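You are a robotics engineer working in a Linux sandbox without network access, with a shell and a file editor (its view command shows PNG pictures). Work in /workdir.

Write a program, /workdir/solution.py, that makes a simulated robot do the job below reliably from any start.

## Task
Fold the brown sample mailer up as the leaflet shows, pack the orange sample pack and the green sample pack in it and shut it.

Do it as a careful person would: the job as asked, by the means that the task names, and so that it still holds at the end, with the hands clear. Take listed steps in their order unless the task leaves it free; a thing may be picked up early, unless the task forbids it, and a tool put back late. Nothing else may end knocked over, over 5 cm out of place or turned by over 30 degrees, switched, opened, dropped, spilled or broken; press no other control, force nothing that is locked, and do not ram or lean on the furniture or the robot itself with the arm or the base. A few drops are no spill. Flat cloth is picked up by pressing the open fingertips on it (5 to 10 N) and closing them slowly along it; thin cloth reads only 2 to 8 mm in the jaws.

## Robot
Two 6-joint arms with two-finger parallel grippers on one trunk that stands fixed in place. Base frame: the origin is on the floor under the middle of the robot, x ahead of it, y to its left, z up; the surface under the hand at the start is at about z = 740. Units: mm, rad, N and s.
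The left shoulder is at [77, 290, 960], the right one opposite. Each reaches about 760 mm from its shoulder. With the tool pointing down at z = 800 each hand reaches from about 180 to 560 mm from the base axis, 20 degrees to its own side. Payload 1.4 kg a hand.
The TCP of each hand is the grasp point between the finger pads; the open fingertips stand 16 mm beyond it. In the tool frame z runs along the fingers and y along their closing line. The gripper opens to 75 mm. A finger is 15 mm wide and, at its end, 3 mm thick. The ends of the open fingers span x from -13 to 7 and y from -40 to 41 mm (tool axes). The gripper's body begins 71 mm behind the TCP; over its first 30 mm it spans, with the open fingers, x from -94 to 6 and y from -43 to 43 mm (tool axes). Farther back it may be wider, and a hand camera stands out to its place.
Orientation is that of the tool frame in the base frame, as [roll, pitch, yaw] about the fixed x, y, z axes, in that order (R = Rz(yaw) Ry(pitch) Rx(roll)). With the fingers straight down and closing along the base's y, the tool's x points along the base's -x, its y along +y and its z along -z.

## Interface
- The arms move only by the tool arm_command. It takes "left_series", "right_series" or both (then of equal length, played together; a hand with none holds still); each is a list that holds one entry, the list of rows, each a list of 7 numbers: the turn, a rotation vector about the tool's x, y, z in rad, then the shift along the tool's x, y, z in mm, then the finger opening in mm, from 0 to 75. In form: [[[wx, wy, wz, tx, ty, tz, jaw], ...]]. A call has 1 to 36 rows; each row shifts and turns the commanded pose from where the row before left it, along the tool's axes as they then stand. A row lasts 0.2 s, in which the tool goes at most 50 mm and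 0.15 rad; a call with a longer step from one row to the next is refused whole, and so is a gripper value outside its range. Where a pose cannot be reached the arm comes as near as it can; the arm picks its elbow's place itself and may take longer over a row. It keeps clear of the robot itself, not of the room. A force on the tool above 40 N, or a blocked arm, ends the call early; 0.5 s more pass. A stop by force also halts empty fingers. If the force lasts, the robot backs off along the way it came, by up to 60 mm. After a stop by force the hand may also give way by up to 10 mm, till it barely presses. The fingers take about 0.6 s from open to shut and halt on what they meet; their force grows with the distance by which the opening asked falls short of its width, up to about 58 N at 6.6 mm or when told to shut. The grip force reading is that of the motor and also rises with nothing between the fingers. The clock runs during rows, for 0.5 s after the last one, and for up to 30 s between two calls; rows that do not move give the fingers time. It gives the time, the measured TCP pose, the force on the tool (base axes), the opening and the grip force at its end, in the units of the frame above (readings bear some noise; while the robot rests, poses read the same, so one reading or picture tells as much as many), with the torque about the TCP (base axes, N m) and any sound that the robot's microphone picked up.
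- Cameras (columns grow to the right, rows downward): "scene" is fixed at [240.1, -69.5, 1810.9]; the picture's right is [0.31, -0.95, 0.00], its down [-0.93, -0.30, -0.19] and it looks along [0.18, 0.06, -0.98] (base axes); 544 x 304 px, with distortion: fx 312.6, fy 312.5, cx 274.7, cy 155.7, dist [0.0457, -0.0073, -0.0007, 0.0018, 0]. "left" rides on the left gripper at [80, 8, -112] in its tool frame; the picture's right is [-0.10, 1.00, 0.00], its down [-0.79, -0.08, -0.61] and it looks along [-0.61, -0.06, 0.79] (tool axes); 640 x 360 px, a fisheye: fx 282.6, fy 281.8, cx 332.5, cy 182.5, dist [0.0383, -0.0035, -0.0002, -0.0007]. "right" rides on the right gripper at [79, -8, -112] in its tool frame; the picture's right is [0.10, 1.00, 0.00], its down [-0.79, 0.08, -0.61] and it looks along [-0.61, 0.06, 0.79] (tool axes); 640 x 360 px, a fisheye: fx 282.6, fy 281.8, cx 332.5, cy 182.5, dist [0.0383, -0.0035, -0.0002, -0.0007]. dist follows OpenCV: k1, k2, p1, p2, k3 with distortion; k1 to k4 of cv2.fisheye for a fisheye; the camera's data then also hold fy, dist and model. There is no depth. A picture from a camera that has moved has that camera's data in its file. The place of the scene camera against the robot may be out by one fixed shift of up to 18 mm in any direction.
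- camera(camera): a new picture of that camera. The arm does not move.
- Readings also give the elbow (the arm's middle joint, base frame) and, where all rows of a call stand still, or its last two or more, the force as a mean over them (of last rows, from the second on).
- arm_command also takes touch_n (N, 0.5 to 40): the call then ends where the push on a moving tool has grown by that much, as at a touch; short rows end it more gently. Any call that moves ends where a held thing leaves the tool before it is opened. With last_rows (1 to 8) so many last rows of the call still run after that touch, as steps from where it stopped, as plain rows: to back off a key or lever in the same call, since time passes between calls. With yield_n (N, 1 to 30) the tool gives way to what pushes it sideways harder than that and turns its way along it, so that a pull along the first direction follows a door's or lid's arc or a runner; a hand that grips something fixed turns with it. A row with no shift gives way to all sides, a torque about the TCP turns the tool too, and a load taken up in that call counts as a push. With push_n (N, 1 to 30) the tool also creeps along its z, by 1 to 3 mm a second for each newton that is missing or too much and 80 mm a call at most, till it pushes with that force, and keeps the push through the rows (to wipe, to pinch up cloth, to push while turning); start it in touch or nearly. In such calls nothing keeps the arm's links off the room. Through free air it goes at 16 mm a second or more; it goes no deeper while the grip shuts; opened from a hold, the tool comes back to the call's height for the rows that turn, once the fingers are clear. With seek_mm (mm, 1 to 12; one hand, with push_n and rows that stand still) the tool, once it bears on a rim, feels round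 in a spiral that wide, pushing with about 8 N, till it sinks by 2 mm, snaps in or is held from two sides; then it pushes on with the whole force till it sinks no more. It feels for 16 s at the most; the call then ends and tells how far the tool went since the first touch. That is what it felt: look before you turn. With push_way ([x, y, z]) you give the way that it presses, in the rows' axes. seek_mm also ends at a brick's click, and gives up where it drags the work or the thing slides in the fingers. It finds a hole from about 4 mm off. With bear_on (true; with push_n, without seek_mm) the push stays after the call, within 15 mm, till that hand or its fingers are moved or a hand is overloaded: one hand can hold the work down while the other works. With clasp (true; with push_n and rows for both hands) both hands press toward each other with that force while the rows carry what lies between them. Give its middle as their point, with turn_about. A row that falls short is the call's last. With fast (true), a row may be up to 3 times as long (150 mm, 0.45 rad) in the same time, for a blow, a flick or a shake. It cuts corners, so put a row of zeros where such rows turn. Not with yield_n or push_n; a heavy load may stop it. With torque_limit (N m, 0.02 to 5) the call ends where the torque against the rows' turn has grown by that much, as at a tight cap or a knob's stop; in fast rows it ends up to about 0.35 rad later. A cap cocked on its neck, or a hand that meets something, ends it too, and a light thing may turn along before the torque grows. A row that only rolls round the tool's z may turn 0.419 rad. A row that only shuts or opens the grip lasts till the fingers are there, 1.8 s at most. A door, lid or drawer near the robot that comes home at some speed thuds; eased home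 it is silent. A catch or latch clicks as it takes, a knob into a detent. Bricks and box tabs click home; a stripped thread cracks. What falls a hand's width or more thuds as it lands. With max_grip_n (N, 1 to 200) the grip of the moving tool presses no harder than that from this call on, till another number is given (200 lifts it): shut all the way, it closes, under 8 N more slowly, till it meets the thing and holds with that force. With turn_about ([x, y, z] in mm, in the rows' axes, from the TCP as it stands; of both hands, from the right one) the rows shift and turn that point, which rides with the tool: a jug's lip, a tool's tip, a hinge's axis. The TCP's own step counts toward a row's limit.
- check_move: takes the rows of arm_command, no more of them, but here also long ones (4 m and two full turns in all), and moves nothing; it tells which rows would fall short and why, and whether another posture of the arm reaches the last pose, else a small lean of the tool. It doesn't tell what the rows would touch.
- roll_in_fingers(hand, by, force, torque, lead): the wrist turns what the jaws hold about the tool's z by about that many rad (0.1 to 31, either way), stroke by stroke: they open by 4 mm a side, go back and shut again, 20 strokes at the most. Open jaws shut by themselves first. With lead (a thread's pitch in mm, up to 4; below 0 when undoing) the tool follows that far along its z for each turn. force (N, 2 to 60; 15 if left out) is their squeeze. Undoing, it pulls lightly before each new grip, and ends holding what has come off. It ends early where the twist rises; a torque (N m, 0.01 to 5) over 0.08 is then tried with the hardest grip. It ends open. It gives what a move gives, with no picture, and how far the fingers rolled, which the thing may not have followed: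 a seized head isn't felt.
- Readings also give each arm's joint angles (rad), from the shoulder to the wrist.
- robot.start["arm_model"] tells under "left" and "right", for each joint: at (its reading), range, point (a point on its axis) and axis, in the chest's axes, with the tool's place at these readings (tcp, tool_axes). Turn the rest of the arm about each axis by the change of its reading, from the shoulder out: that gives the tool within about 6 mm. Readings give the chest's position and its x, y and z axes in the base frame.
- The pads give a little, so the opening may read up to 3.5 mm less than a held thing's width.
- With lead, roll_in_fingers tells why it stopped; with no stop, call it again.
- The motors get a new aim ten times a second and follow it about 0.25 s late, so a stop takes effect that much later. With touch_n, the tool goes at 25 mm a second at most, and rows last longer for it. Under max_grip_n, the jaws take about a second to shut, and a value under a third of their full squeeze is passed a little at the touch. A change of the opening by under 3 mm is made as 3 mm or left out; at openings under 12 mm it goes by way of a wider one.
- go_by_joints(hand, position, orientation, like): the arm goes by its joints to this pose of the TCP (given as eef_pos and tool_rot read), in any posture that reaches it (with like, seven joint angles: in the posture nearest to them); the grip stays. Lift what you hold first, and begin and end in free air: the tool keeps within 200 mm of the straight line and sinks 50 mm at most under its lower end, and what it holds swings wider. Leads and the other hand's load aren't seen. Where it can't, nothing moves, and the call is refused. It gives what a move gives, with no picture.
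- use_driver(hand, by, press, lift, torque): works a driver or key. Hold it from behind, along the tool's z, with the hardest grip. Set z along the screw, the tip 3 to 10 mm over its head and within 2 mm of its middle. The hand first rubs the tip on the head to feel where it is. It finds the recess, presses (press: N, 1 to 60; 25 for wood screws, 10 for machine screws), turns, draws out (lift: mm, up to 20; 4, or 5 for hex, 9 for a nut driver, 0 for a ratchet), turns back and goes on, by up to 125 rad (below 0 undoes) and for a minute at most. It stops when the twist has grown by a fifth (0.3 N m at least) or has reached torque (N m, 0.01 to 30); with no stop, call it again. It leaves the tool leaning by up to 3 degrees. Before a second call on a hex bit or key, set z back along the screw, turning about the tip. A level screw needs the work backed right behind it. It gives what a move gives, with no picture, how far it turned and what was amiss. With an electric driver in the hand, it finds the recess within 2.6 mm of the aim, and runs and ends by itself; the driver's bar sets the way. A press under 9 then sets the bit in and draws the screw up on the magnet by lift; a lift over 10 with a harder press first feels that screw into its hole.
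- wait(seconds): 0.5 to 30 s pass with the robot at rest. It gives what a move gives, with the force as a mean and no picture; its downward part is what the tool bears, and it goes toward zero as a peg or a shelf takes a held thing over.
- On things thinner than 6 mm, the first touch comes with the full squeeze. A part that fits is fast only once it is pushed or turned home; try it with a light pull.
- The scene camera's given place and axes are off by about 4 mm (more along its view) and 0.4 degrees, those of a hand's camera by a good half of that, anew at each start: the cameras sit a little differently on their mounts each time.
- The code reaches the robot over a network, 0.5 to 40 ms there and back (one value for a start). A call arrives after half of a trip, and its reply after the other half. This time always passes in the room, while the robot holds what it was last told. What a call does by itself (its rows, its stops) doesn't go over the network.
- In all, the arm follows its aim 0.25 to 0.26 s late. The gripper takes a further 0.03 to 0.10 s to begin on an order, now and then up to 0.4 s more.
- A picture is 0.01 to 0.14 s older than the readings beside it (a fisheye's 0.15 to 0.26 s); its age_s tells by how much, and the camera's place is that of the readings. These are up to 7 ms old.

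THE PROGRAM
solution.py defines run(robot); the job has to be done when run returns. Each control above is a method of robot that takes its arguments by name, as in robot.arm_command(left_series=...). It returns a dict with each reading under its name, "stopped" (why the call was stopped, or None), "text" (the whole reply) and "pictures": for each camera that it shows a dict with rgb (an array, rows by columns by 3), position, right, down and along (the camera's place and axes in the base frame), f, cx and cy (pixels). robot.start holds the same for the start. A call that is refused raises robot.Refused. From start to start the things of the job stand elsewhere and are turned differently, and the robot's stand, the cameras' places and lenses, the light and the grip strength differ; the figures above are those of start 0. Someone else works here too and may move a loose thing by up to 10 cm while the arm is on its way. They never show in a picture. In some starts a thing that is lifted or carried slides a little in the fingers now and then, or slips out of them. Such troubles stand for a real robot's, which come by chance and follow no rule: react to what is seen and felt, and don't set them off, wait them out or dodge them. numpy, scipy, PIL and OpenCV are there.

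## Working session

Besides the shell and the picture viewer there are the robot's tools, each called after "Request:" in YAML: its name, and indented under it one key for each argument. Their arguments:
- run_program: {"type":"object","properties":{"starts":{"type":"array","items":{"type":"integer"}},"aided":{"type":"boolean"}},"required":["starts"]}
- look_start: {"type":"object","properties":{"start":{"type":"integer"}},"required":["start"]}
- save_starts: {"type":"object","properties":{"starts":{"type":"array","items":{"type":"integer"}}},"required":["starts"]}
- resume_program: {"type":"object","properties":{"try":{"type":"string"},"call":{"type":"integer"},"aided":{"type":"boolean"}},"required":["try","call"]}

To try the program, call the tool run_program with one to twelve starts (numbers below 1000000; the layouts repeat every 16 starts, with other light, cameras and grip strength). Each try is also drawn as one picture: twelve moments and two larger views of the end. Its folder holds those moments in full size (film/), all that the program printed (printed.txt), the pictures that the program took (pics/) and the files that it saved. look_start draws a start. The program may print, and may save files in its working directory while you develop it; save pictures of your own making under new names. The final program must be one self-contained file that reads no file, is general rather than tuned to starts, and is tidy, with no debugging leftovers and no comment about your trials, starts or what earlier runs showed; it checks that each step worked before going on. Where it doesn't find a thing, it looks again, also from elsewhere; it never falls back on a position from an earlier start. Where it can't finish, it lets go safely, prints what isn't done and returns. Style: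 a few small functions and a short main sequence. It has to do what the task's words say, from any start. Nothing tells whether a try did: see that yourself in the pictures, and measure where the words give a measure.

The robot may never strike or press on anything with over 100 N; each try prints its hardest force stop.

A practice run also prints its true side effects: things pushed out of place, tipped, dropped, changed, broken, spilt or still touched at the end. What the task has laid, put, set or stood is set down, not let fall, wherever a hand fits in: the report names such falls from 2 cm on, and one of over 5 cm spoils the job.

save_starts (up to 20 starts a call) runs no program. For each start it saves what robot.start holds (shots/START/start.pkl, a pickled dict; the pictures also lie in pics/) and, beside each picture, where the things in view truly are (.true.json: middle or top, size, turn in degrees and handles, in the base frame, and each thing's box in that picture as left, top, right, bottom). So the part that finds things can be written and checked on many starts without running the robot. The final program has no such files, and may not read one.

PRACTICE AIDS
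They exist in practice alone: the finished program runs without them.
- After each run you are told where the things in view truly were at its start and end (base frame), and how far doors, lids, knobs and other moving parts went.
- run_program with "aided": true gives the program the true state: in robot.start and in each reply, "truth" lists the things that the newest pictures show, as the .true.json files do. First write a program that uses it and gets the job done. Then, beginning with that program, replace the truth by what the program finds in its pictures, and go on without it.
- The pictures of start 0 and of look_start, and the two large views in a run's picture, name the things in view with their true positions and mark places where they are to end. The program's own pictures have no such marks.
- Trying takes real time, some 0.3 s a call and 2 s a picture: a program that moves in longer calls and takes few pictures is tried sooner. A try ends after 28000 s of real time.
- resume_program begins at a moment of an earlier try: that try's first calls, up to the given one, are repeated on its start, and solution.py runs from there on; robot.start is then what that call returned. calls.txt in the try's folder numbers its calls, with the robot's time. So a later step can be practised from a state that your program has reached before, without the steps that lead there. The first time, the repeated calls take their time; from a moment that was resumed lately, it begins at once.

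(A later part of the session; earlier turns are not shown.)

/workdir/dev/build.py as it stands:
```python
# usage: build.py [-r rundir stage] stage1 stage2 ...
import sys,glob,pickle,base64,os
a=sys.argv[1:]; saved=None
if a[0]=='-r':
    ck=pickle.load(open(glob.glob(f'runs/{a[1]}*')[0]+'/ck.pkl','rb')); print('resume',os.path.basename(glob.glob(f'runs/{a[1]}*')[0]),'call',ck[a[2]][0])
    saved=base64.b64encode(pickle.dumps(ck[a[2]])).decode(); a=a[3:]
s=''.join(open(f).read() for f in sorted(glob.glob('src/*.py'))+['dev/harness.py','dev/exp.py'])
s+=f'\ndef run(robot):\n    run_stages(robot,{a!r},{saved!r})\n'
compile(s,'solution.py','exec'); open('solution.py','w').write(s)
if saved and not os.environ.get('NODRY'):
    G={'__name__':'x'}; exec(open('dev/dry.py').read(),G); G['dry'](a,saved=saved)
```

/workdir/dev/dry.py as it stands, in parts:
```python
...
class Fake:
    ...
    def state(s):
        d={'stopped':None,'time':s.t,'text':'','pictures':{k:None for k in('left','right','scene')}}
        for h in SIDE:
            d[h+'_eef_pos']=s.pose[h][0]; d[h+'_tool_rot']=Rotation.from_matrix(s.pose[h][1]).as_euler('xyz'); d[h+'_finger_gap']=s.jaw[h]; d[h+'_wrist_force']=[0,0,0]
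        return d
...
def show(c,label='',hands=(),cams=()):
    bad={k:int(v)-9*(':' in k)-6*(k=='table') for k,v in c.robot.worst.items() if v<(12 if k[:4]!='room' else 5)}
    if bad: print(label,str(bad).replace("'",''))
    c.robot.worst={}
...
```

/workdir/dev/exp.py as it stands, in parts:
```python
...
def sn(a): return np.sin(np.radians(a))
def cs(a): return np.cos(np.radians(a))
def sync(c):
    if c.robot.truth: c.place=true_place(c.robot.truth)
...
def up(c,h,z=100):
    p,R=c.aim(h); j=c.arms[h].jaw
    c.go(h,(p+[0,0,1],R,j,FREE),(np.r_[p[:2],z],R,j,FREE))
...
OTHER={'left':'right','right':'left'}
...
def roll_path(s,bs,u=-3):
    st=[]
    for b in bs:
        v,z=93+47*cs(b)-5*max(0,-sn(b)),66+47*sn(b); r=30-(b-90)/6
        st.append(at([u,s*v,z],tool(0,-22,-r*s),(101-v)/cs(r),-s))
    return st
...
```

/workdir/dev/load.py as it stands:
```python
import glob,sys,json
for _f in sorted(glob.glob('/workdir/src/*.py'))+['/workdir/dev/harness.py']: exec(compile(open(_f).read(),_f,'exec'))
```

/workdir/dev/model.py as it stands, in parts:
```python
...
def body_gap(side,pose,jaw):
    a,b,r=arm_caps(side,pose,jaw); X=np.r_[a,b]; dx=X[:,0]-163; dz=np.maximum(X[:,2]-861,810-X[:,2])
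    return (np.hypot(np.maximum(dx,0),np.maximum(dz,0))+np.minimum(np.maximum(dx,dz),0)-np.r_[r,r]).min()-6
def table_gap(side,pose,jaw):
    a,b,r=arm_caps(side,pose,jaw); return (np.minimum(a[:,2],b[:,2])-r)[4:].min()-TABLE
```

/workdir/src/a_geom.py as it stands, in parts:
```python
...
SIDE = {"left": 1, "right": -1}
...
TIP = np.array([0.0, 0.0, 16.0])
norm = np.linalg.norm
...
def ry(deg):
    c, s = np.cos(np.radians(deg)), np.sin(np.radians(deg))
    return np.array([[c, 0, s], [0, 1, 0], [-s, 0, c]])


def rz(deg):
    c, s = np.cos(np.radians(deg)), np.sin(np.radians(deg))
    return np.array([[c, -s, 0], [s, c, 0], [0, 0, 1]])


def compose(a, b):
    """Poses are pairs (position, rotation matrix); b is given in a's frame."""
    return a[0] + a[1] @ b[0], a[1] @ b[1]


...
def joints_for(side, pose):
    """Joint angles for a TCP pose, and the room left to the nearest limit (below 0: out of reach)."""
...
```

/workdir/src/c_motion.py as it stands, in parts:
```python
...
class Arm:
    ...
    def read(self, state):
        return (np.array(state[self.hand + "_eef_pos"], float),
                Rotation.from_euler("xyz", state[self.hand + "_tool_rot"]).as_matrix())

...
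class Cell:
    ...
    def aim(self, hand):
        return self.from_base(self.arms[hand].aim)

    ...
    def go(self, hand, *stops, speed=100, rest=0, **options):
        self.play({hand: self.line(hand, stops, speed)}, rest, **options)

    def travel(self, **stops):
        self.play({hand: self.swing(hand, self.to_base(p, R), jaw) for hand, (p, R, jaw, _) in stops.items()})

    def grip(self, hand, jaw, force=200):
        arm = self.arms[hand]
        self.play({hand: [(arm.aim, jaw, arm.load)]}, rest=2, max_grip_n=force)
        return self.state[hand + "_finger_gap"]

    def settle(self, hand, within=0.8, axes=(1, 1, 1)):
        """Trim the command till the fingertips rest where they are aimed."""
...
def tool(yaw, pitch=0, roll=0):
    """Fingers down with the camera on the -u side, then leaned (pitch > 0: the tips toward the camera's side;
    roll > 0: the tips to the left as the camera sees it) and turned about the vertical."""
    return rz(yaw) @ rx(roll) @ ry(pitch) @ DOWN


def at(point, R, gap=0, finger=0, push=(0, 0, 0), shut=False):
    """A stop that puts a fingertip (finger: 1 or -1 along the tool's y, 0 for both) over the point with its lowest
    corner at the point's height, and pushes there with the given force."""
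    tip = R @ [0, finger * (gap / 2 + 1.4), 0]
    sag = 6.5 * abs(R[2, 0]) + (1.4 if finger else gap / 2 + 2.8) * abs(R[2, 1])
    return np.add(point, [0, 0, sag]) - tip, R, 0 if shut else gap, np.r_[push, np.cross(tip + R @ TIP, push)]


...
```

Request:
resume_program:
  try: "034_start15"
  call: 118
  aided: true

```text
start 15: the program ran to its end; ended at 297 s after 64 calls; force stops 0; side effects: sample mailer right side is still touched; sample mailer right inner is still touched; sample mailer left front ear is still touched; sample mailer left back ear is still touched; picture: runs/040_start15/film.png
truly, at the start (base frame, mm): brown sample mailer middle [391.0, 93.0, 741.0], turned -108.0 degrees; orange sample pack middle [458.0, 483.0, 749.0], turned 11.0 degrees; brown sample mailer inside top [394.0, 92.0, 743.0], turned -108.0 degrees; green sample pack middle [363.0, -279.0, 749.0], turned 155.0 degrees; brown sample mailer right inner wall middle [331.0, -96.0, 741.0], turned to 0.0 degrees (shut 90.0, open 0.0); brown sample mailer right wall top middle [341.0, -64.0, 741.0], turned to 0.0 degrees (shut 90.0, open 0.0); brown sample mailer right outer wall middle [352.0, -31.0, 741.0], turned to 0.0 degrees (shut 90.0, open 0.0); brown sample mailer left front ear middle [340.0, 238.0, 741.0], turned to -0.0 degrees (shut 90.0, open 0.0); brown sample mailer right front ear middle [266.0, 4.0, 741.0], turned to -0.0 degrees (shut 90.0, open 0.0); brown sample mailer right back ear middle [441.0, -51.0, 741.0], turned to 0.0 degrees (shut 90.0, open 0.0); brown sample mailer left outer wall middle [430.0, 217.0, 741.0], turned to 0.0 degrees (shut 90.0, open 0.0); brown sample mailer front wall middle [302.0, 121.0, 741.0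], turned to 0.0 degrees (shut 90.0, open 0.0); brown sample mailer left wall top middle [440.0, 251.0, 741.0], turned to 0.0 degrees (shut 90.0, open 0.0); brown sample mailer left inner wall middle [451.0, 283.0, 741.0], turned to 0.0 degrees (shut 90.0, open 0.0); brown sample mailer right lid wing middle [534.0, -68.0, 741.0], turned to 0.0 degrees (shut 90.0, open 0.0); brown sample mailer left back ear middle [515.0, 183.0, 741.0], turned to 0.0 degrees (shut 90.0, open 0.0)
truly, at the end (base frame, mm): brown sample mailer middle [394.0, 24.0, 741.0], turned -96.0 degrees; orange sample pack middle [458.0, 483.0, 749.0], turned 11.0 degrees; brown sample mailer inside top [398.0, 23.0, 743.0], turned -96.0 degrees; green sample pack middle [363.0, -279.0, 749.0], turned 155.0 degrees; brown sample mailer right inner wall middle [387.0, -45.0, 798.0], turned to 107.5 degrees (shut 90.0, open 0.0); brown sample mailer right wall top middle [384.0, -73.0, 808.0], turned to 8.0 degrees (shut 90.0, open 0.0); brown sample mailer right outer wall middle [384.0, -74.0, 773.0], turned to 90.5 degrees (shut 90.0, open 0.0); brown sample mailer right front ear middle [348.0, -66.0, 774.0], turned to 91.1 degrees (shut 90.0, open 0.0); brown sample mailer left front ear middle [367.0, 122.0, 774.0], turned to 89.8 degrees (shut 90.0, open 0.0); brown sample mailer right back ear middle [432.0, -76.0, 780.0], turned to 90.2 degrees (shut 90.0, open 0.0); brown sample mailer left back ear middle [454.0, 122.0, 780.0], turned to 71.5 degrees (shut 90.0, open 0.0); brown sample mailer left outer wall middle [407.0, 153.0, 742.0], turned to 0.1 degrees (shut 90.0, open 0.0); brown sample mailer front wall middle [330.0, 30.0, 773.0], turned to 85.3 degrees (shut 90.0, open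 0.0); brown sample mailer left wall top middle [411.0, 188.0, 742.0], turned to -1.1 degrees (shut 90.0, open 0.0); brown sample mailer back wall middle [468.0, 16.0, 770.0], turned to 66.1 degrees (shut 90.0, open 0.0); brown sample mailer left lid wing middle [507.0, 122.0, 858.0], turned to 14.7 degrees (shut 90.0, open 0.0)
truly, parts that move: brown sample mailer right inner wall turns from 90 (shut) to 0 (open) degrees: 0 at the start, 0 to 107.7 on the way, 107.5 at the end; brown sample mailer right wall top turns from 90 (shut) to 0 (open) degrees: 0 at the start, 0 to 13.4 on the way, 8 at the end; brown sample mailer right outer wall turns from 90 (shut) to 0 (open) degrees: 0 at the start, 0 to 108.8 on the way, 90.5 at the end; brown sample mailer left front ear turns from 90 (shut) to 0 (open) degrees: -0 at the start, -0.7 to 141.5 on the way, 89.8 at the end; brown sample mailer right front ear turns from 90 (shut) to 0 (open) degrees: -0 at the start, -0.7 to 137.5 on the way, 91.1 at the end; brown sample mailer right back ear turns from 90 (shut) to 0 (open) degrees: 0 at the start, -1 to 138.2 on the way, 90.2 at the end; brown sample mailer left outer wall turns from 90 (shut) to 0 (open) degrees: 0 at the start, 0 to 0.1 on the way, 0.1 at the end; brown sample mailer front wall turns from 90 (shut) to 0 (open) degrees: 0 at the start, 0 to 85.5 on the way, 85.3 at the end
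 e[ 0.9 -0.3 0.4] f[-3 -2 1] g0/41 |box [0. 0. 0.] z0 t0| Lt=-1 Rt=1 F=64 B=58 LFe=71 RFe=69 LBe=68 RBe=138 lid=3
146 out: |box [0. 0. 0.] z0 t0| Lt=-1 Rt=1 Ri=16 F=64 B=58 LFe=71 RFe=69 LBe=68 RBe=69
148 after ears(c,'right'): |box [0. 0. 0.] z0 t0| Lt=-1 Rt=1 Ri=16 F=64 B=58 LFe=71 RFe=69 LBe=68 RBe=69
== half(c,'right') call 148 t 253.9
153 half: R[ 4.5 -56.5 75.3] e[ 7.5 18.4 14.3] f[-5 0 18] g56/0 |box [0. 0. 0.] z0 t0| Lt=-1 Li=16 Ro=106 Rt=13 Ri=40 F=62 B=57 LFe=71 RFe=136 LBe=68 RBe=128
155 alone: R[ 4.7 -54.5 75.2] e[ 7.7 20.3 14.2] f[-4 1 14] g56/0 |box [ 0.2 0. -0. ] z0 t0| Ro=108 Rt=10 Ri=40 F=57 B=53 LFe=71 RFe=135 LBe=68 RBe=130 lid=3 Lw=14
156 after half(c,'right'): |box [0.5 0. 0.2] z0 t0| Ro=105 Rt=11 Ri=49 F=56 B=52 LFe=71 RFe=126 LBe=68 RBe=121 lid=3 Lw=14
== rails(c,'left') call 156 t 269.7
161 nudge: L[-1. 88.7 89.7] e[ 3.4 2.4 -1.5] f[ 0 0 -3] g75/0 |box [0. 0. 0.] z0 t0| Lt=-1 Ro=101 Rt=13 Ri=58 F=55 B=64 LFe=71 RFe=111 LBe=68 RBe=120 Lw=14
164 nudge: L[ 7. 84.8 90.1] e[ 2.6 1.2 -1.1] f[ 4 0 -1] g75/0 |box [0. 0. 0.] z0 t0| Lt=-1 Ro=95 Rt=13 Ri=69 F=71 B=60 LFe=71 RFe=106 LBe=68 RBe=101 Lw=14
168 over: L[-0. 82.4 78.3] e[-0. 0.4 -0.7] f[ 4 1 -3] g75/0 |box [0. 0. 0.] z0 t0| Lt=-1 Ro=95 Rt=13 Ri=71 F=70 B=60 LFe=71 RFe=105 LBe=68 RBe=100 Lw=14
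170 on: L[-1.4 82. 68.4] e[-1.4 0. -0.6] f[-3 2 9] g75/0 |box [-0.2 0. -0.2] z0 t0| Lt=-1 Ro=94 Rt=13 Ri=71 F=70 B=60 LFe=71 RFe=104 LBe=69 RBe=100 Lw=14
172 60: L[-5. 78.6 63.7] e[-5. 1.6 -2.2] f[-4 4 11] g60/0 |box [ 0. -0.5 -0.6] z0 t0| Lt=-1 Ro=94 Rt=12 Ri=72 F=71 B=68 LFe=75 RFe=103 LBe=72 RBe=101 Lw=14
174 47: L[-1.7 72.3 61. ] e[-1.7 0.3 -1. ] f[-1 4 11] g47/0 |box [ 0. -0.5 -0.6] z0 t0| Lt=-1 Ro=93 Rt=12 Ri=75 F=78 B=66 LFe=84 RFe=104 LBe=72 RBe=97 Lw=14
176 38: L[ 0.9 69.2 57.4] e[ 0.9 1.2 -1.6] f[ 1 3 11] g37/0 |box [ 0. -0.5 -0.6] z0 t0| Lt=-1 Ro=90 Rt=12 Ri=79 F=85 B=66 LFe=88 RFe=90 LBe=70 RBe=91 Lw=14
177 after rails(c,'left'): |box [ 0. -0.5 -0.6] z0 t0| Lt=-1 Ro=90 Rt=12 Ri=79 F=85 B=65 LFe=88 RFe=90 LBe=71 RBe=91 Lw=14
== finish(c,'right') call 177 t 293.5
179 210: R[ 2.1 -74. 46.9] e[5.1 2.7 6.5] f[-5 -6 12] g52/1 |box [0. 0. 0.] z0 t0| Lt=-1 Ro=90 Rt=9 Ri=101 F=85 B=65 LFe=89 RFe=97 LBe=71 RBe=91 Lw=14
181 240: R[ 0.8 -77.5 40.1] e[ 3.8 6.9 13.9] f[-7 -9 27] g47/56 |box [0. 0.2 0. ] z0 t0| Lt=-1 Ro=90 Rt=7 Ri=107 F=85 B=65 LFe=89 RFe=91 LBe=71 RBe=90 Lw=14
182 after finish(c,'right'): |box [0. 0.2 0. ] z0 t0| Lt=-1 Ro=90 Rt=8 Ri=107 F=85 B=66 LFe=89 RFe=91 LBe=71 RBe=90 Lw=14
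```

```bash
cd /workdir && cat >> dev/exp.py <<'E'
def rails(c,h,nudge=(1,-1)):
    s=SIDE[h]; R=tool(88*s,50); sync(c)
    c.travel(**{h:at([-60,190*s,150],tool(-60*s),75)}); c.travel(**{h:at([-40,150*s,130],R,75)})
    for k in nudge:
        N=lambda u,z,f=0: at([k*u,85*s,z],ry(9*k)@R,75,-s*k,(0,0,-f))
        c.go(h,N(48,85),N(48,72)); c.go(h,N(48,65,5),N(26,60,5),N(34,80),speed=40); show(c,'nudge',[h],[h])
    c.go(h,at([0,82*s,85],R,75),at([0,82*s,76],R,75)); sync(c); c.go(h,at([0,82*s,74],R,75)); c.settle(h,1.0); show(c,'over',[h],[h])
    c.go(h,at([0,82*s,64],R,75),at([0,82*s,64],R,75,0,(0,0,-8)),speed=30); show(c,'on',[h],[h,OTHER[h]])
    for j,v,z in ((60,76,61),(47,68,57),(36,58,53)):
        c.go(h,at([0,v*s,z],R,j,0,(0,0,-12)),speed=10); show(c,j,[h],[OTHER[h]])
def half(c,h):
    s=SIDE[h]; sync(c); T=lambda r:tool(0,-22,-r*s); u=-3; up(c,h,110); c.go(h,at([-20,190*s,110],c.aim(h)[1]))
    c.travel(**{h:at([u,245*s,70],T(40))})
    c.go(h,at([u,243*s,3],T(40)),at([u,213*s,3],T(40)),speed=60)
    for a0 in (5,35,65):
        c.go(h,*[at([u,s*(101+112*cs(a)),112*sn(a)],T(40-a/9)) for a in range(a0,a0+26,5)],speed=80); show(c,a0+25,[OTHER[h]],[h])
    c.go(h,*roll_path(s,range(105,181,15)),speed=50); show(c,'half',[h],[h])
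E
python3 dev/build.py -r 040 "ears(c,'right')" "rails(c,'right')" "half(c,'left')" "finish(c,'left')" 2>&1 | grep -v 'fin:right [fb]'
```

```text
resume 040_start15 call 148
over {roomr: 0}
240 {lfin:left front ear: 2}
270 {lfin:left front ear: 2}
time 44
```

```bash
cd /workdir && cat > dev/q.py <<'E'
# q.py "x,y,yaw" hand "stop expr"...
exec(open('/workdir/dev/load.py').read()); exec(open('/workdir/dev/model.py').read())
x,y,w=eval(sys.argv[1]); s=SIDE[sys.argv[2]]
for e in sys.argv[3:]:
    p,R,j,_=eval(e); P=compose((np.array([x,y,740.]),rz(w)),(p-R@TIP,R)); q,r=joints_for(s,P); print(e,q.round(),round(r),'body',round(body_gap(s,P,j)),'table',round(table_gap(s,P,j)))
E
python3 dev/q.py 393,25,-5 right "at([0,-82,74],tool(-88,50))" "at([0,-82,74],tool(-80,50))" "at([0,-82,74],ry(9)@tool(-88,50))"  "at([0,-82,74],ry(9)@tool(-78,50))" "at([0,-82,74],ry(-9)@tool(-78,50))" "at([0,-82,74],tool(-83,50)@rz(12))" "at([0,-82,74],tool(-83,50)@rz(-12))"
```

```text
at([0,-82,74],tool(-88,50)) [ 13.  33. 127.   1.  43. 115.] 3 body 162 table 65
at([0,-82,74],tool(-80,50)) [ 13.  37. 118.  16.  41. 102.] 16 body 180 table 65
at([0,-82,74],ry(9)@tool(-88,50)) [ 13.  35. 121.  13.  40. 115.] 3 body 166 table 61
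at([0,-82,74],ry(9)@tool(-78,50)) [ 12.  42. 108.  32.  38.  98.] 20 body 188 table 57
at([0,-82,74],ry(-9)@tool(-78,50)) [ 13.  34. 122.   9.  43.  99.] 19 body 174 table 65
at([0,-82,74],tool(-83,50)@rz(12)) [ 13.  34. 124.   9.  41. 119.] -1 body 161 table 62
at([0,-82,74],tool(-83,50)@rz(-12)) [ 13.  36. 119.  12.  41.  94.] 24 body 178 table 62
```

```bash
cd /workdir && cat >> dev/exp.py <<'E'
def rails(c,h,nudge=(1,-1)):
    s=SIDE[h]; R=tool(83*s,50); sync(c)
    c.travel(**{h:at([-60,190*s,150],tool(-60*s),75)}); c.travel(**{h:at([-40,150*s,130],R,75)})
    for k in nudge:
        N=lambda u,z,f=0: at([3+k*u,85*s,z],ry(9*k)@R,75,-s*k,(0,0,-f))
        c.go(h,N(48,85),N(48,72)); c.go(h,N(48,65,5),N(26,60,5),N(34,80),speed=40); show(c,'nudge',[h],[h])
    c.go(h,at([4,82*s,85],R,75),at([4,82*s,76],R,75)); sync(c); c.go(h,at([4,82*s,74],R,75)); c.settle(h,1.0); show(c,'over',[h],[h])
    c.go(h,at([4,82*s,64],R,75),at([4,82*s,64],R,75,0,(0,0,-8)),speed=30); show(c,'on',[h],[h,OTHER[h]])
    for j,v,z in ((60,76,61),(47,68,57),(36,58,53)):
        c.go(h,at([4,v*s,z],R,j,0,(0,0,-12)),speed=10); show(c,j,[h],[OTHER[h]])
E
python3 dev/build.py -r 040 "ears(c,'right')" "rails(c,'right')" "half(c,'left')" "finish(c,'left')" 2>&1 | grep -e room -e body -e arm
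```

```text
47 {roomr: 4, rfin:right front ear: -2, rfin:right back ear: -2}
36 {roomr: 2, rfin:right front ear: 0, rfin:right back ear: -4}
```

Request:
resume_program:
  try: "040_start15"
  call: 148
  aided: true

```text
start 15: the program ran to its end; ended at 307 s after 46 calls; force stops 0; side effects: sample mailer right front ear is still touched; sample mailer right back ear is still touched; picture: runs/041_start15/film.png
truly, at the start (base frame, mm): brown sample mailer middle [391.0, 93.0, 741.0], turned -108.0 degrees; orange sample pack middle [458.0, 483.0, 749.0], turned 11.0 degrees; brown sample mailer inside top [394.0, 92.0, 743.0], turned -108.0 degrees; green sample pack middle [363.0, -279.0, 749.0], turned 155.0 degrees; brown sample mailer right inner wall middle [331.0, -96.0, 741.0], turned to 0.0 degrees (shut 90.0, open 0.0); brown sample mailer right wall top middle [341.0, -64.0, 741.0], turned to 0.0 degrees (shut 90.0, open 0.0); brown sample mailer right outer wall middle [352.0, -31.0, 741.0], turned to 0.0 degrees (shut 90.0, open 0.0); brown sample mailer left front ear middle [340.0, 238.0, 741.0], turned to -0.0 degrees (shut 90.0, open 0.0); brown sample mailer right front ear middle [266.0, 4.0, 741.0], turned to -0.0 degrees (shut 90.0, open 0.0); brown sample mailer right back ear middle [441.0, -51.0, 741.0], turned to 0.0 degrees (shut 90.0, open 0.0); brown sample mailer left outer wall middle [430.0, 217.0, 741.0], turned to 0.0 degrees (shut 90.0, open 0.0); brown sample mailer front wall middle [302.0, 121.0, 741.0], turned to 0.0 degrees (shut 90.0, open 0.0); brown sample mailer left wall top middle [440.0, 251.0, 741.0], turned to 0.0 degrees (shut 90.0, open 0.0); brown sample mailer left inner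 wall middle [451.0, 283.0, 741.0], turned to 0.0 degrees (shut 90.0, open 0.0); brown sample mailer right lid wing middle [534.0, -68.0, 741.0], turned to 0.0 degrees (shut 90.0, open 0.0); brown sample mailer left back ear middle [515.0, 183.0, 741.0], turned to 0.0 degrees (shut 90.0, open 0.0)
truly, at the end (base frame, mm): brown sample mailer middle [399.0, 17.0, 741.0], turned -99.0 degrees; orange sample pack middle [458.0, 483.0, 749.0], turned 11.0 degrees; brown sample mailer inside top [403.0, 16.0, 743.0], turned -99.0 degrees; green sample pack middle [363.0, -279.0, 749.0], turned 155.0 degrees; brown sample mailer left front ear middle [372.0, 133.0, 776.0], turned to 56.3 degrees (shut 90.0, open 0.0); brown sample mailer left outer wall middle [419.0, 145.0, 743.0], turned to 3.5 degrees (shut 90.0, open 0.0); brown sample mailer left back ear middle [453.0, 115.0, 774.0], turned to 68.9 degrees (shut 90.0, open 0.0); brown sample mailer right back ear middle [427.0, -69.0, 773.0], turned to 120.7 degrees (shut 90.0, open 0.0); brown sample mailer right front ear middle [345.0, -66.0, 777.0], turned to 99.1 degrees (shut 90.0, open 0.0); brown sample mailer left wall top middle [425.0, 180.0, 746.0], turned to 1.9 degrees (shut 90.0, open 0.0); brown sample mailer back wall middle [463.0, 7.0, 773.0], turned to 85.6 degrees (shut 90.0, open 0.0); brown sample mailer right lid wing middle [450.0, -103.0, 865.0], turned to 0.0 degrees (shut 90.0, open 0.0); brown sample mailer left inner wall middle [430.0, 211.0, 758.0], turned to 16.5 degrees (shut 90.0, open 0.0); brown sample mailer right outer wall middle [379.0, -111.0, 742.0], turned to 0.5 degrees (shut 90.0, open 0.0); brown sample mailer front wall middle [332.0, 27.0, 772.0], turned to 78.2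 degrees (shut 90.0, open 0.0); brown sample mailer lid middle [467.0, 6.0, 864.0], turned to 2.8 degrees (shut 90.0, open 0.0)
truly, parts that move: brown sample mailer right inner wall turns from 90 (shut) to 0 (open) degrees: 0 at the start, 0 to 16.7 on the way, 16.7 at the end; brown sample mailer right wall top turns from 90 (shut) to 0 (open) degrees: 0 at the start, 0 to 1.3 on the way, 1.2 at the end; brown sample mailer right outer wall turns from 90 (shut) to 0 (open) degrees: 0 at the start, 0 to 0.8 on the way, 0.5 at the end; brown sample mailer left front ear turns from 90 (shut) to 0 (open) degrees: -0 at the start, -0.7 to 141.5 on the way, 56.3 at the end; brown sample mailer right front ear turns from 90 (shut) to 0 (open) degrees: -0 at the start, -0.7 to 137.5 on the way, 99.1 at the end; brown sample mailer right back ear turns from 90 (shut) to 0 (open) degrees: 0 at the start, -1 to 138.2 on the way, 120.7 at the end; brown sample mailer left outer wall turns from 90 (shut) to 0 (open) degrees: 0 at the start, 0 to 14.9 on the way, 3.5 at the end; brown sample mailer front wall turns from 90 (shut) to 0 (open) degrees: 0 at the start, 0 to 78.2 on the way, 78.2 at the end
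=67 LFe=71 RFe=69 LBe=68 RBe=67
156 nudge: R[ 9.9 -80.5 90.3] e[ 2.7 -0.2 -0.8] f[ 3 0 -2] g75/0 |box [0. 0. 0.] z0 t0| Lt=-1 Rt=1 F=69 B=67 LFe=71 RFe=69 LBe=68 RBe=67 lid=3
162 over: R[ 4.3 -81.2 79.4] e[0.3 0.8 0.4] f[ 1 0 -3] g75/0 |box [0. 0. 0.] z0 t0| Lt=-1 Rt=1 Ri=16 F=69 B=67 LFe=71 RFe=69 LBe=68 RBe=67
165 on: R[ 5.4 -84.7 65.6] e[ 1.4 -2.7 -3.4] f[-2 -1 8] g75/0 |box [0. 0. 0.] z0 t0| Lt=-1 Rt=1 Ri=16 F=69 B=66 LFe=71 RFe=69 LBe=68 RBe=66
167 60: R[ 0.2 -79.1 62.7] e[-3.8 -3.1 -3.2] f[-7 -6 16] g60/0 |box [0. 0. 0.] z0 t0| Lt=-1 Rt=1 Ri=16 F=69 B=75 LFe=71 RFe=69 LBe=68 RBe=72
169 47: R[ -1.1 -70.1 60.9] e[-5.1 -2.1 -1.1] f[-4 -4 18] g46/0 |box [ 0.2 0. -0. ] z0 t0| Lt=-1 Rt=1 F=70 B=81 LFe=71 RFe=77 LBe=68 RBe=84 lid=3
171 36: R[ 0.8 -57.2 59. ] e[-3.2 0.8 1.1] f[-3 -3 16] g37/0 |box [ 0.2 0. -0. ] z0 t0| Lt=-1 Rt=1 F=74 B=83 LFe=71 RFe=91 LBe=68 RBe=103 lid=2
172 after rails(c,'right'): |box [ 0.2 0. -0. ] z0 t0| Lt=-1 Rt=1 F=74 B=83 LFe=71 RFe=91 LBe=68 RBe=103 lid=2
== half(c,'left') call 172 t 281.2
178 30: R[ 2.6 -56.6 58.5] e[-1.2 1.4 0.5] f[-1 0 15] g37/0 |box [ 1.2 -4.5 -0.4] z1 t0| Lo=14 Lt=7 Li=27 F=76 B=84 LFe=71 RFe=97 LBe=68 RBe=113 lid=3
180 60: R[ 3.5 -56.1 57.9] e[-0.3 1.9 -0.1] f[-1 0 14] g37/0 |box [ 1.7 -4.5 -0.5] z0 t0| Lt=1 Li=16 F=76 B=84 LFe=70 RFe=97 LBe=69 RBe=114 lid=3 Lw=14
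182 90: R[ 3.6 -56.1 57.9] e[-0.2 1.9 -0. ] f[-1 0 14] g37/0 |box [ 1.8 -4.2 -0.5] z0 t0| Lo=3 Rt=1 F=76 B=84 LFe=70 RFe=97 LBe=69 RBe=114 lid=3 Lw=14
184 half: L[-1.2 77. 60.1] e[ 1.8 2.1 -0.9] f[-2 1 2] g56/0 |box [ 1.8 -4.2 -0.5] z0 t0| Lo=3 Lt=1 F=76 B=84 LFe=70 RFe=98 LBe=69 RBe=114 lid=3 Lw=14
185 after half(c,'left'): |box [ 1.8 -4.2 -0.5] z0 t0| Lo=3 Lt=1 F=76 B=84 LFe=70 RFe=98 LBe=69 RBe=114 lid=3 Lw=14
== finish(c,'left') call 185 t 300.6
187 210: L[ 6.8 77.6 42.6] e[9.8 0.9 2.2] f[-1 2 4] g52/0 |box [ 4.2 -2.8 -3.1] z0 t0| Lo=3 Lt=1 F=78 B=85 LFe=70 RFe=98 LBe=68 RBe=120 lid=2 Lw=15
189 240: L[ 0.4 84.1 25.6] e[ 3.4 -0.4 -0.5] f[-3 2 2] g36/0 |box [ 4. -2.8 -2.8] z0 t0| Lo=3 Lt=1 Li=16 F=78 B=85 LFe=57 RFe=99 LBe=68 RBe=120 lid=2
191 270: L[ 0.1 96.9 20.4] e[ 3.1 1. -1. ] f[-2 2 1] g13/0 |box [ 4. -3. -2.9] z0 t0| Lo=3 Lt=1 Li=16 F=78 B=85 LFe=56 RFe=99 LBe=68 RBe=120 lid=2
193 squeezed: L[-0. 98.5 20.7] e[ 3. 2.6 -0.8] f[-3 2 0] g0/28 |box [ 4. -3. -2.9] z0 t0| Lo=3 Lt=1 Li=16 F=78 B=85 LFe=56 RFe=99 LBe=68 RBe=120 lid=2
194 after finish(c,'left'): |box [ 4. -3. -2.9] z0 t0| Lo=3 Lt=1 Li=16 F=78 B=85 LFe=56 RFe=99 LBe=68 RBe=120 lid=2
```

```bash
cd /workdir && cat >> dev/exp.py <<'E'
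def crease_side(c,h):
    s=SIDE[h]; sync(c); T=lambda r:tool(0,-22,-r*s); u=-3
    c.travel(**{h:at([u,245*s,70],T(40))})
    c.go(h,at([u,243*s,3],T(40)),at([u,213*s,3],T(40)),speed=60)
    A=lambda a,r: at([u,s*(101+r*cs(a)),r*sn(a)],T(40-a/9))
    c.go(h,*[A(a,np.interp(a,[40,90],[112,70])) for a in range(5,111,5)],speed=80); show(c,'up',[h],[h])
    c.go(h,*[A(a,np.interp(a,[50,110],[150,90])) for a in range(100,49,-10)]); show(c,'out',[h],[h])
    up(c,OTHER[h])
def rails(c,h,nudge=(1,-1)):
    s=SIDE[h]; R=tool(83*s,50); sync(c)
    c.travel(**{h:at([-60,190*s,150],tool(-60*s),75)}); c.travel(**{h:at([-40,150*s,130],R,75)})
    for k in nudge:
        N=lambda u,z,f=0: at([3+k*u,85*s,z],ry(9*k)@R,75,-s*k,(0,0,-f))
        c.go(h,N(48,85),N(48,72)); c.go(h,N(48,65,5),N(26,60,5),N(34,80),speed=40); show(c,'nudge',[h],[h])
    c.go(h,at([4,82*s,85],R,75),at([4,82*s,76],R,75)); sync(c); c.go(h,at([4,82*s,74],R,75)); c.settle(h,1.0)
    c.go(h,at([4,82*s,64],R,75),at([4,82*s,64],R,75,0,(0,0,-8)),speed=30); show(c,'on',[h],[h,OTHER[h]])
    for j,v,z in ((55,76,61),(36,68,56),(24,62,52)):
        c.go(h,at([4,v*s,z],R,j,0,(0,0,-12)),speed=10); show(c,j,[h],[OTHER[h]])
def half(c,h):
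    s=SIDE[h]; sync(c); T=lambda r:tool(0,-22,-r*s); u=-3
    c.go(h,*[at([u,s*(101+112*cs(a)),112*sn(a)],T(40-a/9)) for a in range(45,91,5)],speed=80); show(c,90,[OTHER[h]],[h])
    c.go(h,*roll_path(s,range(105,181,15)),speed=50); show(c,'half',[h],[h])
E
python3 dev/build.py -r 040 "ears(c,'right')" "crease_side(c,'right')" "rails(c,'left')" "half(c,'right')" "finish(c,'right')" 2>&1 | grep -e room -e body -e arm -e Error
```

```text
(no output)
```

Request:
resume_program:
  try: "040_start15"
  call: 148
  aided: true

```text
start 15: the program ran to its end; ended at 311 s after 46 calls; force stops 0; side effects: sample mailer left front ear is still touched; sample mailer left back ear is still touched; picture: runs/042_start15/film.png
truly, at the start (base frame, mm): brown sample mailer middle [391.0, 93.0, 741.0], turned -108.0 degrees; orange sample pack middle [458.0, 483.0, 749.0], turned 11.0 degrees; brown sample mailer inside top [394.0, 92.0, 743.0], turned -108.0 degrees; green sample pack middle [363.0, -279.0, 749.0], turned 155.0 degrees; brown sample mailer right inner wall middle [331.0, -96.0, 741.0], turned to 0.0 degrees (shut 90.0, open 0.0); brown sample mailer right wall top middle [341.0, -64.0, 741.0], turned to 0.0 degrees (shut 90.0, open 0.0); brown sample mailer right outer wall middle [352.0, -31.0, 741.0], turned to 0.0 degrees (shut 90.0, open 0.0); brown sample mailer left front ear middle [340.0, 238.0, 741.0], turned to -0.0 degrees (shut 90.0, open 0.0); brown sample mailer right front ear middle [266.0, 4.0, 741.0], turned to -0.0 degrees (shut 90.0, open 0.0); brown sample mailer right back ear middle [441.0, -51.0, 741.0], turned to 0.0 degrees (shut 90.0, open 0.0); brown sample mailer left outer wall middle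 [430.0, 217.0, 741.0], turned to 0.0 degrees (shut 90.0, open 0.0); brown sample mailer front wall middle [302.0, 121.0, 741.0], turned to 0.0 degrees (shut 90.0, open 0.0); brown sample mailer left wall top middle [440.0, 251.0, 741.0], turned to 0.0 degrees (shut 90.0, open 0.0); brown sample mailer left inner wall middle [451.0, 283.0, 741.0], turned to 0.0 degrees (shut 90.0, open 0.0); brown sample mailer right lid wing middle [534.0, -68.0, 741.0], turned to 0.0 degrees (shut 90.0, open 0.0); brown sample mailer left back ear middle [515.0, 183.0, 741.0], turned to 0.0 degrees (shut 90.0, open 0.0)
truly, at the end (base frame, mm): brown sample mailer middle [394.0, 24.0, 741.0], turned -95.0 degrees; orange sample pack middle [458.0, 483.0, 749.0], turned 11.0 degrees; brown sample mailer inside top [398.0, 23.0, 743.0], turned -95.0 degrees; green sample pack middle [363.0, -279.0, 749.0], turned 155.0 degrees; brown sample mailer right front ear middle [346.0, -76.0, 775.0], turned to 71.3 degrees (shut 90.0, open 0.0); brown sample mailer right outer wall middle [384.0, -102.0, 757.0], turned to 28.8 degrees (shut 90.0, open 0.0); brown sample mailer right back ear middle [424.0, -82.0, 774.0], turned to 74.1 degrees (shut 90.0, open 0.0); brown sample mailer left front ear middle [364.0, 117.0, 775.0], turned to 99.4 degrees (shut 90.0, open 0.0); brown sample mailer left back ear middle [440.0, 115.0, 774.0], turned to 90.3 degrees (shut 90.0, open 0.0); brown sample mailer right wall top middle [381.0, -132.0, 774.0], turned to 1.2 degrees (shut 90.0, open 0.0); brown sample mailer right inner wall middle [379.0, -156.0, 798.0], turned to 18.2 degrees (shut 90.0, open 0.0); brown sample mailer left outer wall middle [406.0, 153.0, 742.0], turned to 0.1 degrees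 (shut 90.0, open 0.0); brown sample mailer left lid wing middle [468.0, 127.0, 865.0], turned to 14.7 degrees (shut 90.0, open 0.0); brown sample mailer front wall middle [329.0, 29.0, 772.0], turned to 82.5 degrees (shut 90.0, open 0.0); brown sample mailer back wall middle [459.0, 18.0, 773.0], turned to 84.2 degrees (shut 90.0, open 0.0); brown sample mailer left wall top middle [409.0, 188.0, 742.0], turned to -1.1 degrees (shut 90.0, open 0.0)
truly, parts that move: brown sample mailer right inner wall turns from 90 (shut) to 0 (open) degrees: 0 at the start, 0 to 20.3 on the way, 18.2 at the end; brown sample mailer right wall top turns from 90 (shut) to 0 (open) degrees: 0 at the start, 0 to 8.2 on the way, 1.2 at the end; brown sample mailer right outer wall turns from 90 (shut) to 0 (open) degrees: 0 at the start, 0 to 104.2 on the way, 28.8 at the end; brown sample mailer left front ear turns from 90 (shut) to 0 (open) degrees: -0 at the start, -0 to 99.4 on the way, 99.4 at the end; brown sample mailer right front ear turns from 90 (shut) to 0 (open) degrees: -0 at the start, -0 to 127.3 on the way, 71.3 at the end; brown sample mailer right back ear turns from 90 (shut) to 0 (open) degrees: 0 at the start, 0 to 120.2 on the way, 74.1 at the end; brown sample mailer left outer wall turns from 90 (shut) to 0 (open) degrees: 0 at the start, 0 to 0.1 on the way, 0.1 at the end; brown sample mailer front wall turns from 90 (shut) to 0 (open) degrees: 0 at the start, 0 to 82.5 on the way, 82.5 at the end
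9.7] e[ 1.6 -0.9 1.2] f[-1 1 1] g0/40 |box [ 0.2 0. -0. ] z0 t0| Lt=-1 Li=16 Ro=49 Rt=1 Ri=18 F=60 B=56 LFe=71 RFe=69 LBe=68 RBe=69
156 after crease_side(c,'right'): |box [ 0.2 0. -0. ] z0 t0| Ro=49 Rt=1 Ri=18 F=60 B=56 LFe=71 RFe=69 LBe=68 RBe=69 lid=3 Lw=14
== rails(c,'left') call 156 t 271.1
161 nudge: L[ 3.3 91.5 88.5] e[ 4.4 1.7 -2.7] f[ 1 1 -2] g75/0 |box [-0.2 -0. 0. ] z0 t0| Lt=-1 Li=16 Ro=42 Rt=1 Ri=18 B=67 LFe=71 RFe=69 LBe=68 lid=3 Lw=14
164 nudge: L[ 9.2 82.7 88.4] e[ 2.1 2.4 -2.7] f[ 3 -1 -2] g75/0 |box [0.5 0. 0. ] z0 t0| Lt=-1 Li=16 Ro=41 Rt=1 Ri=18 F=70 B=67 LFe=71 LBe=68 lid=3 Lw=14
173 on: L[-1.6 84.1 64.5] e[-5.6 2.1 -4.4] f[0 1 9] g75/0 |box [0. 0. 0.] z1 t0| Lt=-1 Li=16 Ro=41 Rt=1 Ri=18 F=69 B=68 LFe=71 RFe=69 LBe=68 Lw=14
175 55: L[-2.9 79.6 61. ] e[-6.9 3.6 -5. ] f[-3 5 15] g54/0 |box [ 0.2 -0.3 0.5] z0 t0| Lt=-1 Li=16 Rt=1 Ri=18 F=71 B=75 LFe=76 LBe=71 lid=3 Lw=14
177 36: L[-3.5 71.4 57.7] e[-7.5 3.4 -3.3] f[-1 5 15] g35/0 |box [ 0.2 -0.3 0.5] z0 t0| Lt=-1 Li=16 Rt=1 Ri=18 F=77 B=80 LFe=87 LBe=80 lid=3 Lw=14
179 24: L[-4.2 62.7 54.3] e[-8.2 0.7 -2.7] f[-3 2 15] g23/0 |box [ 0.2 -0.6 0.5] z0 t0| Lt=-1 Li=16 Rt=1 Ri=18 F=82 B=84 LFe=98 LBe=88 lid=3 Lw=14
180 after rails(c,'left'): |box [ 0.2 -0.6 0.5] z0 t0| Lt=-1 Li=16 Rt=1 Ri=18 F=82 B=84 LFe=98 LBe=89 lid=3 Lw=14
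== half(c,'right') call 180 t 298.1
182 90: L[-3.9 62.9 54.4] e[-8.2 0.4 -2.6] f[-3 2 15] g23/0 |box [0. 0. 0.] z0 t0| Lt=-1 Rt=1 Ri=18 F=82 B=84 LFe=98 RFe=73 LBe=89 RBe=75 Lw=14
184 half: R[ 0.3 -73.8 62.8] e[3.3 1.1 1.8] f[-2 -4 0] g56/0 |box [0. 0.1 0. ] z0 t0| Ro=31 Rt=1 Ri=18 F=82 B=84 LFe=98 RFe=73 LBe=89 RBe=75 Lw=14
185 after half(c,'right'): |box [0. 0.1 0. ] z0 t0| Ro=31 Rt=1 Ri=18 F=82 B=84 LFe=99 RFe=73 LBe=89 RBe=75 Lw=14
== finish(c,'right') call 185 t 304.8
187 210: R[ 0.5 -75.9 43.5] e[3.5 0.9 3.1] f[-2 -2 3] g52/0 |box [0. 0. 0.] z0 t0| Ro=31 Rt=1 Ri=18 F=82 B=84 LFe=99 RFe=73 LBe=90 RBe=75 Lw=14
189 240: R[ 2.6 -80.9 30.3] e[5.6 3.6 4.1] f[-3 -2 4] g36/0 |box [0. 0. 0.] z0 t0| Ro=29 Rt=1 Ri=18 F=82 B=84 LFe=99 RFe=71 LBe=90 RBe=74 Lw=14
191 270: R[ 1.7 -91.4 23.7] e[4.7 4.5 2.3] f[0 0 1] g13/0 |box [0. 0. 0.] z0 t0| Lt=-1 Ro=28 Rt=1 Ri=18 F=82 B=84 LFe=99 RFe=71 LBe=90 RBe=74 Lw=14
193 squeezed: R[ -0.5 -96.6 22.8] e[ 2.5 -0.7 1.4] f[-3 -2 0] g0/37 |box [0. 0. 0.] z0 t0| Lt=-1 Ro=28 Rt=1 Ri=18 F=82 B=84 LFe=99 RFe=71 LBe=90 RBe=74 Lw=14
194 after finish(c,'right'): |box [0. 0. 0.] z0 t0| Lt=-1 Ro=28 Rt=1 Ri=18 F=82 B=84 LFe=99 RFe=71 LBe=90 RBe=74 Lw=14
```

```bash
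cd /workdir && cat >> dev/exp.py <<'E'
def half(c,h):
    s=SIDE[h]; sync(c); T=lambda r:tool(0,-22,-r*s); u=-3; A=lambda a,r: at([u,s*(101+r*cs(a)),r*sn(a)],T(60-a/3))
    c.go(h,A(35,155),A(15,150),A(15,95))
    c.go(h,*[A(a,np.interp(a,[30,90],[95,112])) for a in range(20,91,5)],speed=80); show(c,90,[OTHER[h]],[h])
    c.go(h,*roll_path(s,range(105,181,15)),speed=50); show(c,'half',[h],[h])
E
python3 dev/build.py -r 042 "rails(c,'left')" "half(c,'right')" "finish(c,'right')" 2>&1 | grep -e room -e body -e arm -e Error -e table
```

```text
(no output)
```

Request:
resume_program:
  try: "042_start15"
  call: 180
  aided: true

```text
start 15: the program ran to its end; ended at 309 s after 7 calls; force stops 1, the hardest at 52 N; side effects: sample mailer right roll is still touched; sample mailer left front ear is still touched; sample mailer left back ear is still touched; picture: runs/043_start15/film.png
truly, at the start (base frame, mm): brown sample mailer middle [391.0, 93.0, 741.0], turned -108.0 degrees; orange sample pack middle [458.0, 483.0, 749.0], turned 11.0 degrees; brown sample mailer inside top [394.0, 92.0, 743.0], turned -108.0 degrees; green sample pack middle [363.0, -279.0, 749.0], turned 155.0 degrees; brown sample mailer right inner wall middle [331.0, -96.0, 741.0], turned to 0.0 degrees (shut 90.0, open 0.0); brown sample mailer right wall top middle [341.0, -64.0, 741.0], turned to 0.0 degrees (shut 90.0, open 0.0); brown sample mailer right outer wall middle [352.0, -31.0, 741.0], turned to 0.0 degrees (shut 90.0, open 0.0); brown sample mailer left front ear middle [340.0, 238.0, 741.0], turned to -0.0 degrees (shut 90.0, open 0.0); brown sample mailer right front ear middle [266.0, 4.0, 741.0], turned to -0.0 degrees (shut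 90.0, open 0.0); brown sample mailer right back ear middle [441.0, -51.0, 741.0], turned to 0.0 degrees (shut 90.0, open 0.0); brown sample mailer left outer wall middle [430.0, 217.0, 741.0], turned to 0.0 degrees (shut 90.0, open 0.0); brown sample mailer front wall middle [302.0, 121.0, 741.0], turned to 0.0 degrees (shut 90.0, open 0.0); brown sample mailer left wall top middle [440.0, 251.0, 741.0], turned to 0.0 degrees (shut 90.0, open 0.0); brown sample mailer left inner wall middle [451.0, 283.0, 741.0], turned to 0.0 degrees (shut 90.0, open 0.0); brown sample mailer right lid wing middle [534.0, -68.0, 741.0], turned to 0.0 degrees (shut 90.0, open 0.0); brown sample mailer left back ear middle [515.0, 183.0, 741.0], turned to 0.0 degrees (shut 90.0, open 0.0)
truly, at the end (base frame, mm): brown sample mailer middle [395.0, 24.0, 741.0], turned -95.0 degrees; orange sample pack middle [458.0, 483.0, 749.0], turned 11.0 degrees; brown sample mailer inside top [399.0, 24.0, 743.0], turned -95.0 degrees; green sample pack middle [363.0, -279.0, 749.0], turned 155.0 degrees; brown sample mailer right inner wall middle [391.0, -36.0, 799.0], turned to 24.3 degrees (shut 90.0, open 0.0); brown sample mailer right wall top middle [388.0, -69.0, 805.0], turned to 77.7 degrees (shut 90.0, open 0.0); brown sample mailer left front ear middle [364.0, 117.0, 775.0], turned to 99.5 degrees (shut 90.0, open 0.0); brown sample mailer left back ear middle [440.0, 115.0, 774.0], turned to 91.5 degrees (shut 90.0, open 0.0); brown sample mailer right outer wall middle [388.0, -73.0, 773.0], turned to 91.0 degrees (shut 90.0, open 0.0); brown sample mailer right front ear middle [350.0, -65.0, 775.0], turned to 96.1 degrees (shut 90.0, open 0.0); brown sample mailer right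 back ear middle [426.0, -70.0, 774.0], turned to 96.8 degrees (shut 90.0, open 0.0); brown sample mailer left outer wall middle [406.0, 154.0, 742.0], turned to 0.1 degrees (shut 90.0, open 0.0); brown sample mailer right lid wing middle [457.0, -92.0, 865.0], turned to 0.0 degrees (shut 90.0, open 0.0); brown sample mailer left lid wing middle [469.0, 128.0, 865.0], turned to 14.7 degrees (shut 90.0, open 0.0); brown sample mailer front wall middle [330.0, 29.0, 772.0], turned to 82.7 degrees (shut 90.0, open 0.0); brown sample mailer back wall middle [460.0, 19.0, 773.0], turned to 84.1 degrees (shut 90.0, open 0.0)
truly, parts that move: brown sample mailer right inner wall turns from 90 (shut) to 0 (open) degrees: 0 at the start, 0 to 24.3 on the way, 24.3 at the end; brown sample mailer right wall top turns from 90 (shut) to 0 (open) degrees: 0 at the start, 0 to 77.7 on the way, 77.7 at the end; brown sample mailer right outer wall turns from 90 (shut) to 0 (open) degrees: 0 at the start, 0 to 104.2 on the way, 91 at the end; brown sample mailer left front ear turns from 90 (shut) to 0 (open) degrees: -0 at the start, -0 to 99.5 on the way, 99.5 at the end; brown sample mailer right front ear turns from 90 (shut) to 0 (open) degrees: -0 at the start, -0 to 127.3 on the way, 96.1 at the end; brown sample mailer right back ear turns from 90 (shut) to 0 (open) degrees: 0 at the start, 0 to 120.2 on the way, 96.8 at the end; brown sample mailer left outer wall turns from 90 (shut) to 0 (open) degrees: 0 at the start, 0 to 0.1 on the way, 0.1 at the end; brown sample mailer front wall turns from 90 (shut) to 0 (open) degrees: 0 at the start, 0 to 82.7 on the way, 82.7 at the end
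== half(c,'right') call 180 t 298.1
183 90: L[-3.8 63.1 54.4] e[-8.1 0.6 -2.6] f[-1 1 14] g23/0 |box [0. 0.1 0. ] z0 t0| Ro=80 Rt=2 Ri=20 F=82 B=84 LFe=99 RFe=87 LBe=89 RBe=88 Lw=14
185 half: R[ -0.7 -65.7 73.5] e[ 2.3 9.1 12.5] f[-6 -4 24] g56/0 |box [0. 0.1 0. ] z0 t0| Ro=91 Rt=75 Ri=24 F=82 B=84 LFe=99 RFe=95 LBe=90 RBe=97 lid=3 Lw=14
186 after half(c,'right'): |box [0. 0.1 0. ] z0 t0| Ro=91 Rt=76 Ri=24 F=82 B=84 LFe=99 RFe=95 LBe=90 RBe=97 lid=3 Lw=14
== finish(c,'right') call 186 t 307.8
  [call 187 stopped: stopped in row 3 (right hand): the force on the tool passed its limit at 52 N (the readings are from after the stop); the commanded pose is now the measured one]
Traceback (most recent call last):
  File "solution.py", line 554, in run_stages
    eval(name if '(' in name else name+'(c)')
    ~~~~^^^^^^^^^^^^^^^^^^^^^^^^^^^^^^^^^^^^^
  File "<string>", line 1, in <module>
  File "solution.py", line 758, in finish
    c.go(h,*roll_path(s,(a,a+15)),speed=50); show(c,a+15,[h],[h])
    ~~~~^^^^^^^^^^^^^^^^^^^^^^^^^^^^^^^^^^^
  File "solution.py", line 411, in go
    self.play({hand: self.line(hand, stops, speed)}, rest, **options)
    ~~~~~~~~~^^^^^^^^^^^^^^^^^^^^^^^^^^^^^^^^^^^^^^^^^^^^^^^^^^^^^^^^
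  File "solution.py", line 408, in play
    raise Failed("a move was stopped: %s" % (self.state["stopped"] or "out of reach"))
<run_path>.Failed: a move was stopped: stopped in row 3 (right hand): the force on the tool passed its limit at 52 N (the readings are from after the stop); the commanded pose is now the measured one
```

```bash
cd /workdir && cat >> dev/exp.py <<'E'
def roll_path(s,bs,u=-3):
    st=[]
    for b in bs:
        v,z=93+47*cs(b)-5*max(0,-sn(b)),66+47*sn(b); r=np.interp(b,[90,180,270],[30,20,0])
        st.append(at([u,s*v,z],tool(0,-22,-r*s),(np.interp(b,[105,140,190,215],[101,114,112,101])-v)/cs(r),-s))
    return st
def finish(c,h):
    s=SIDE[h]; sync(c)
    for a in range(195,271,15):
        c.go(h,*roll_path(s,(a,)),speed=50); show(c,a,[h],[h])
        if norm(c.state[h+'_wrist_force'])>25: return
    c.grip(h,0,15); show(c,'squeezed',[h],[h])
E
python3 dev/build.py -r 042 "rails(c,'left')" "half(c,'right')" "finish(c,'right')" 2>&1 | grep -e room -e body -e arm -e Error -e table
```

```text
(no output)
```

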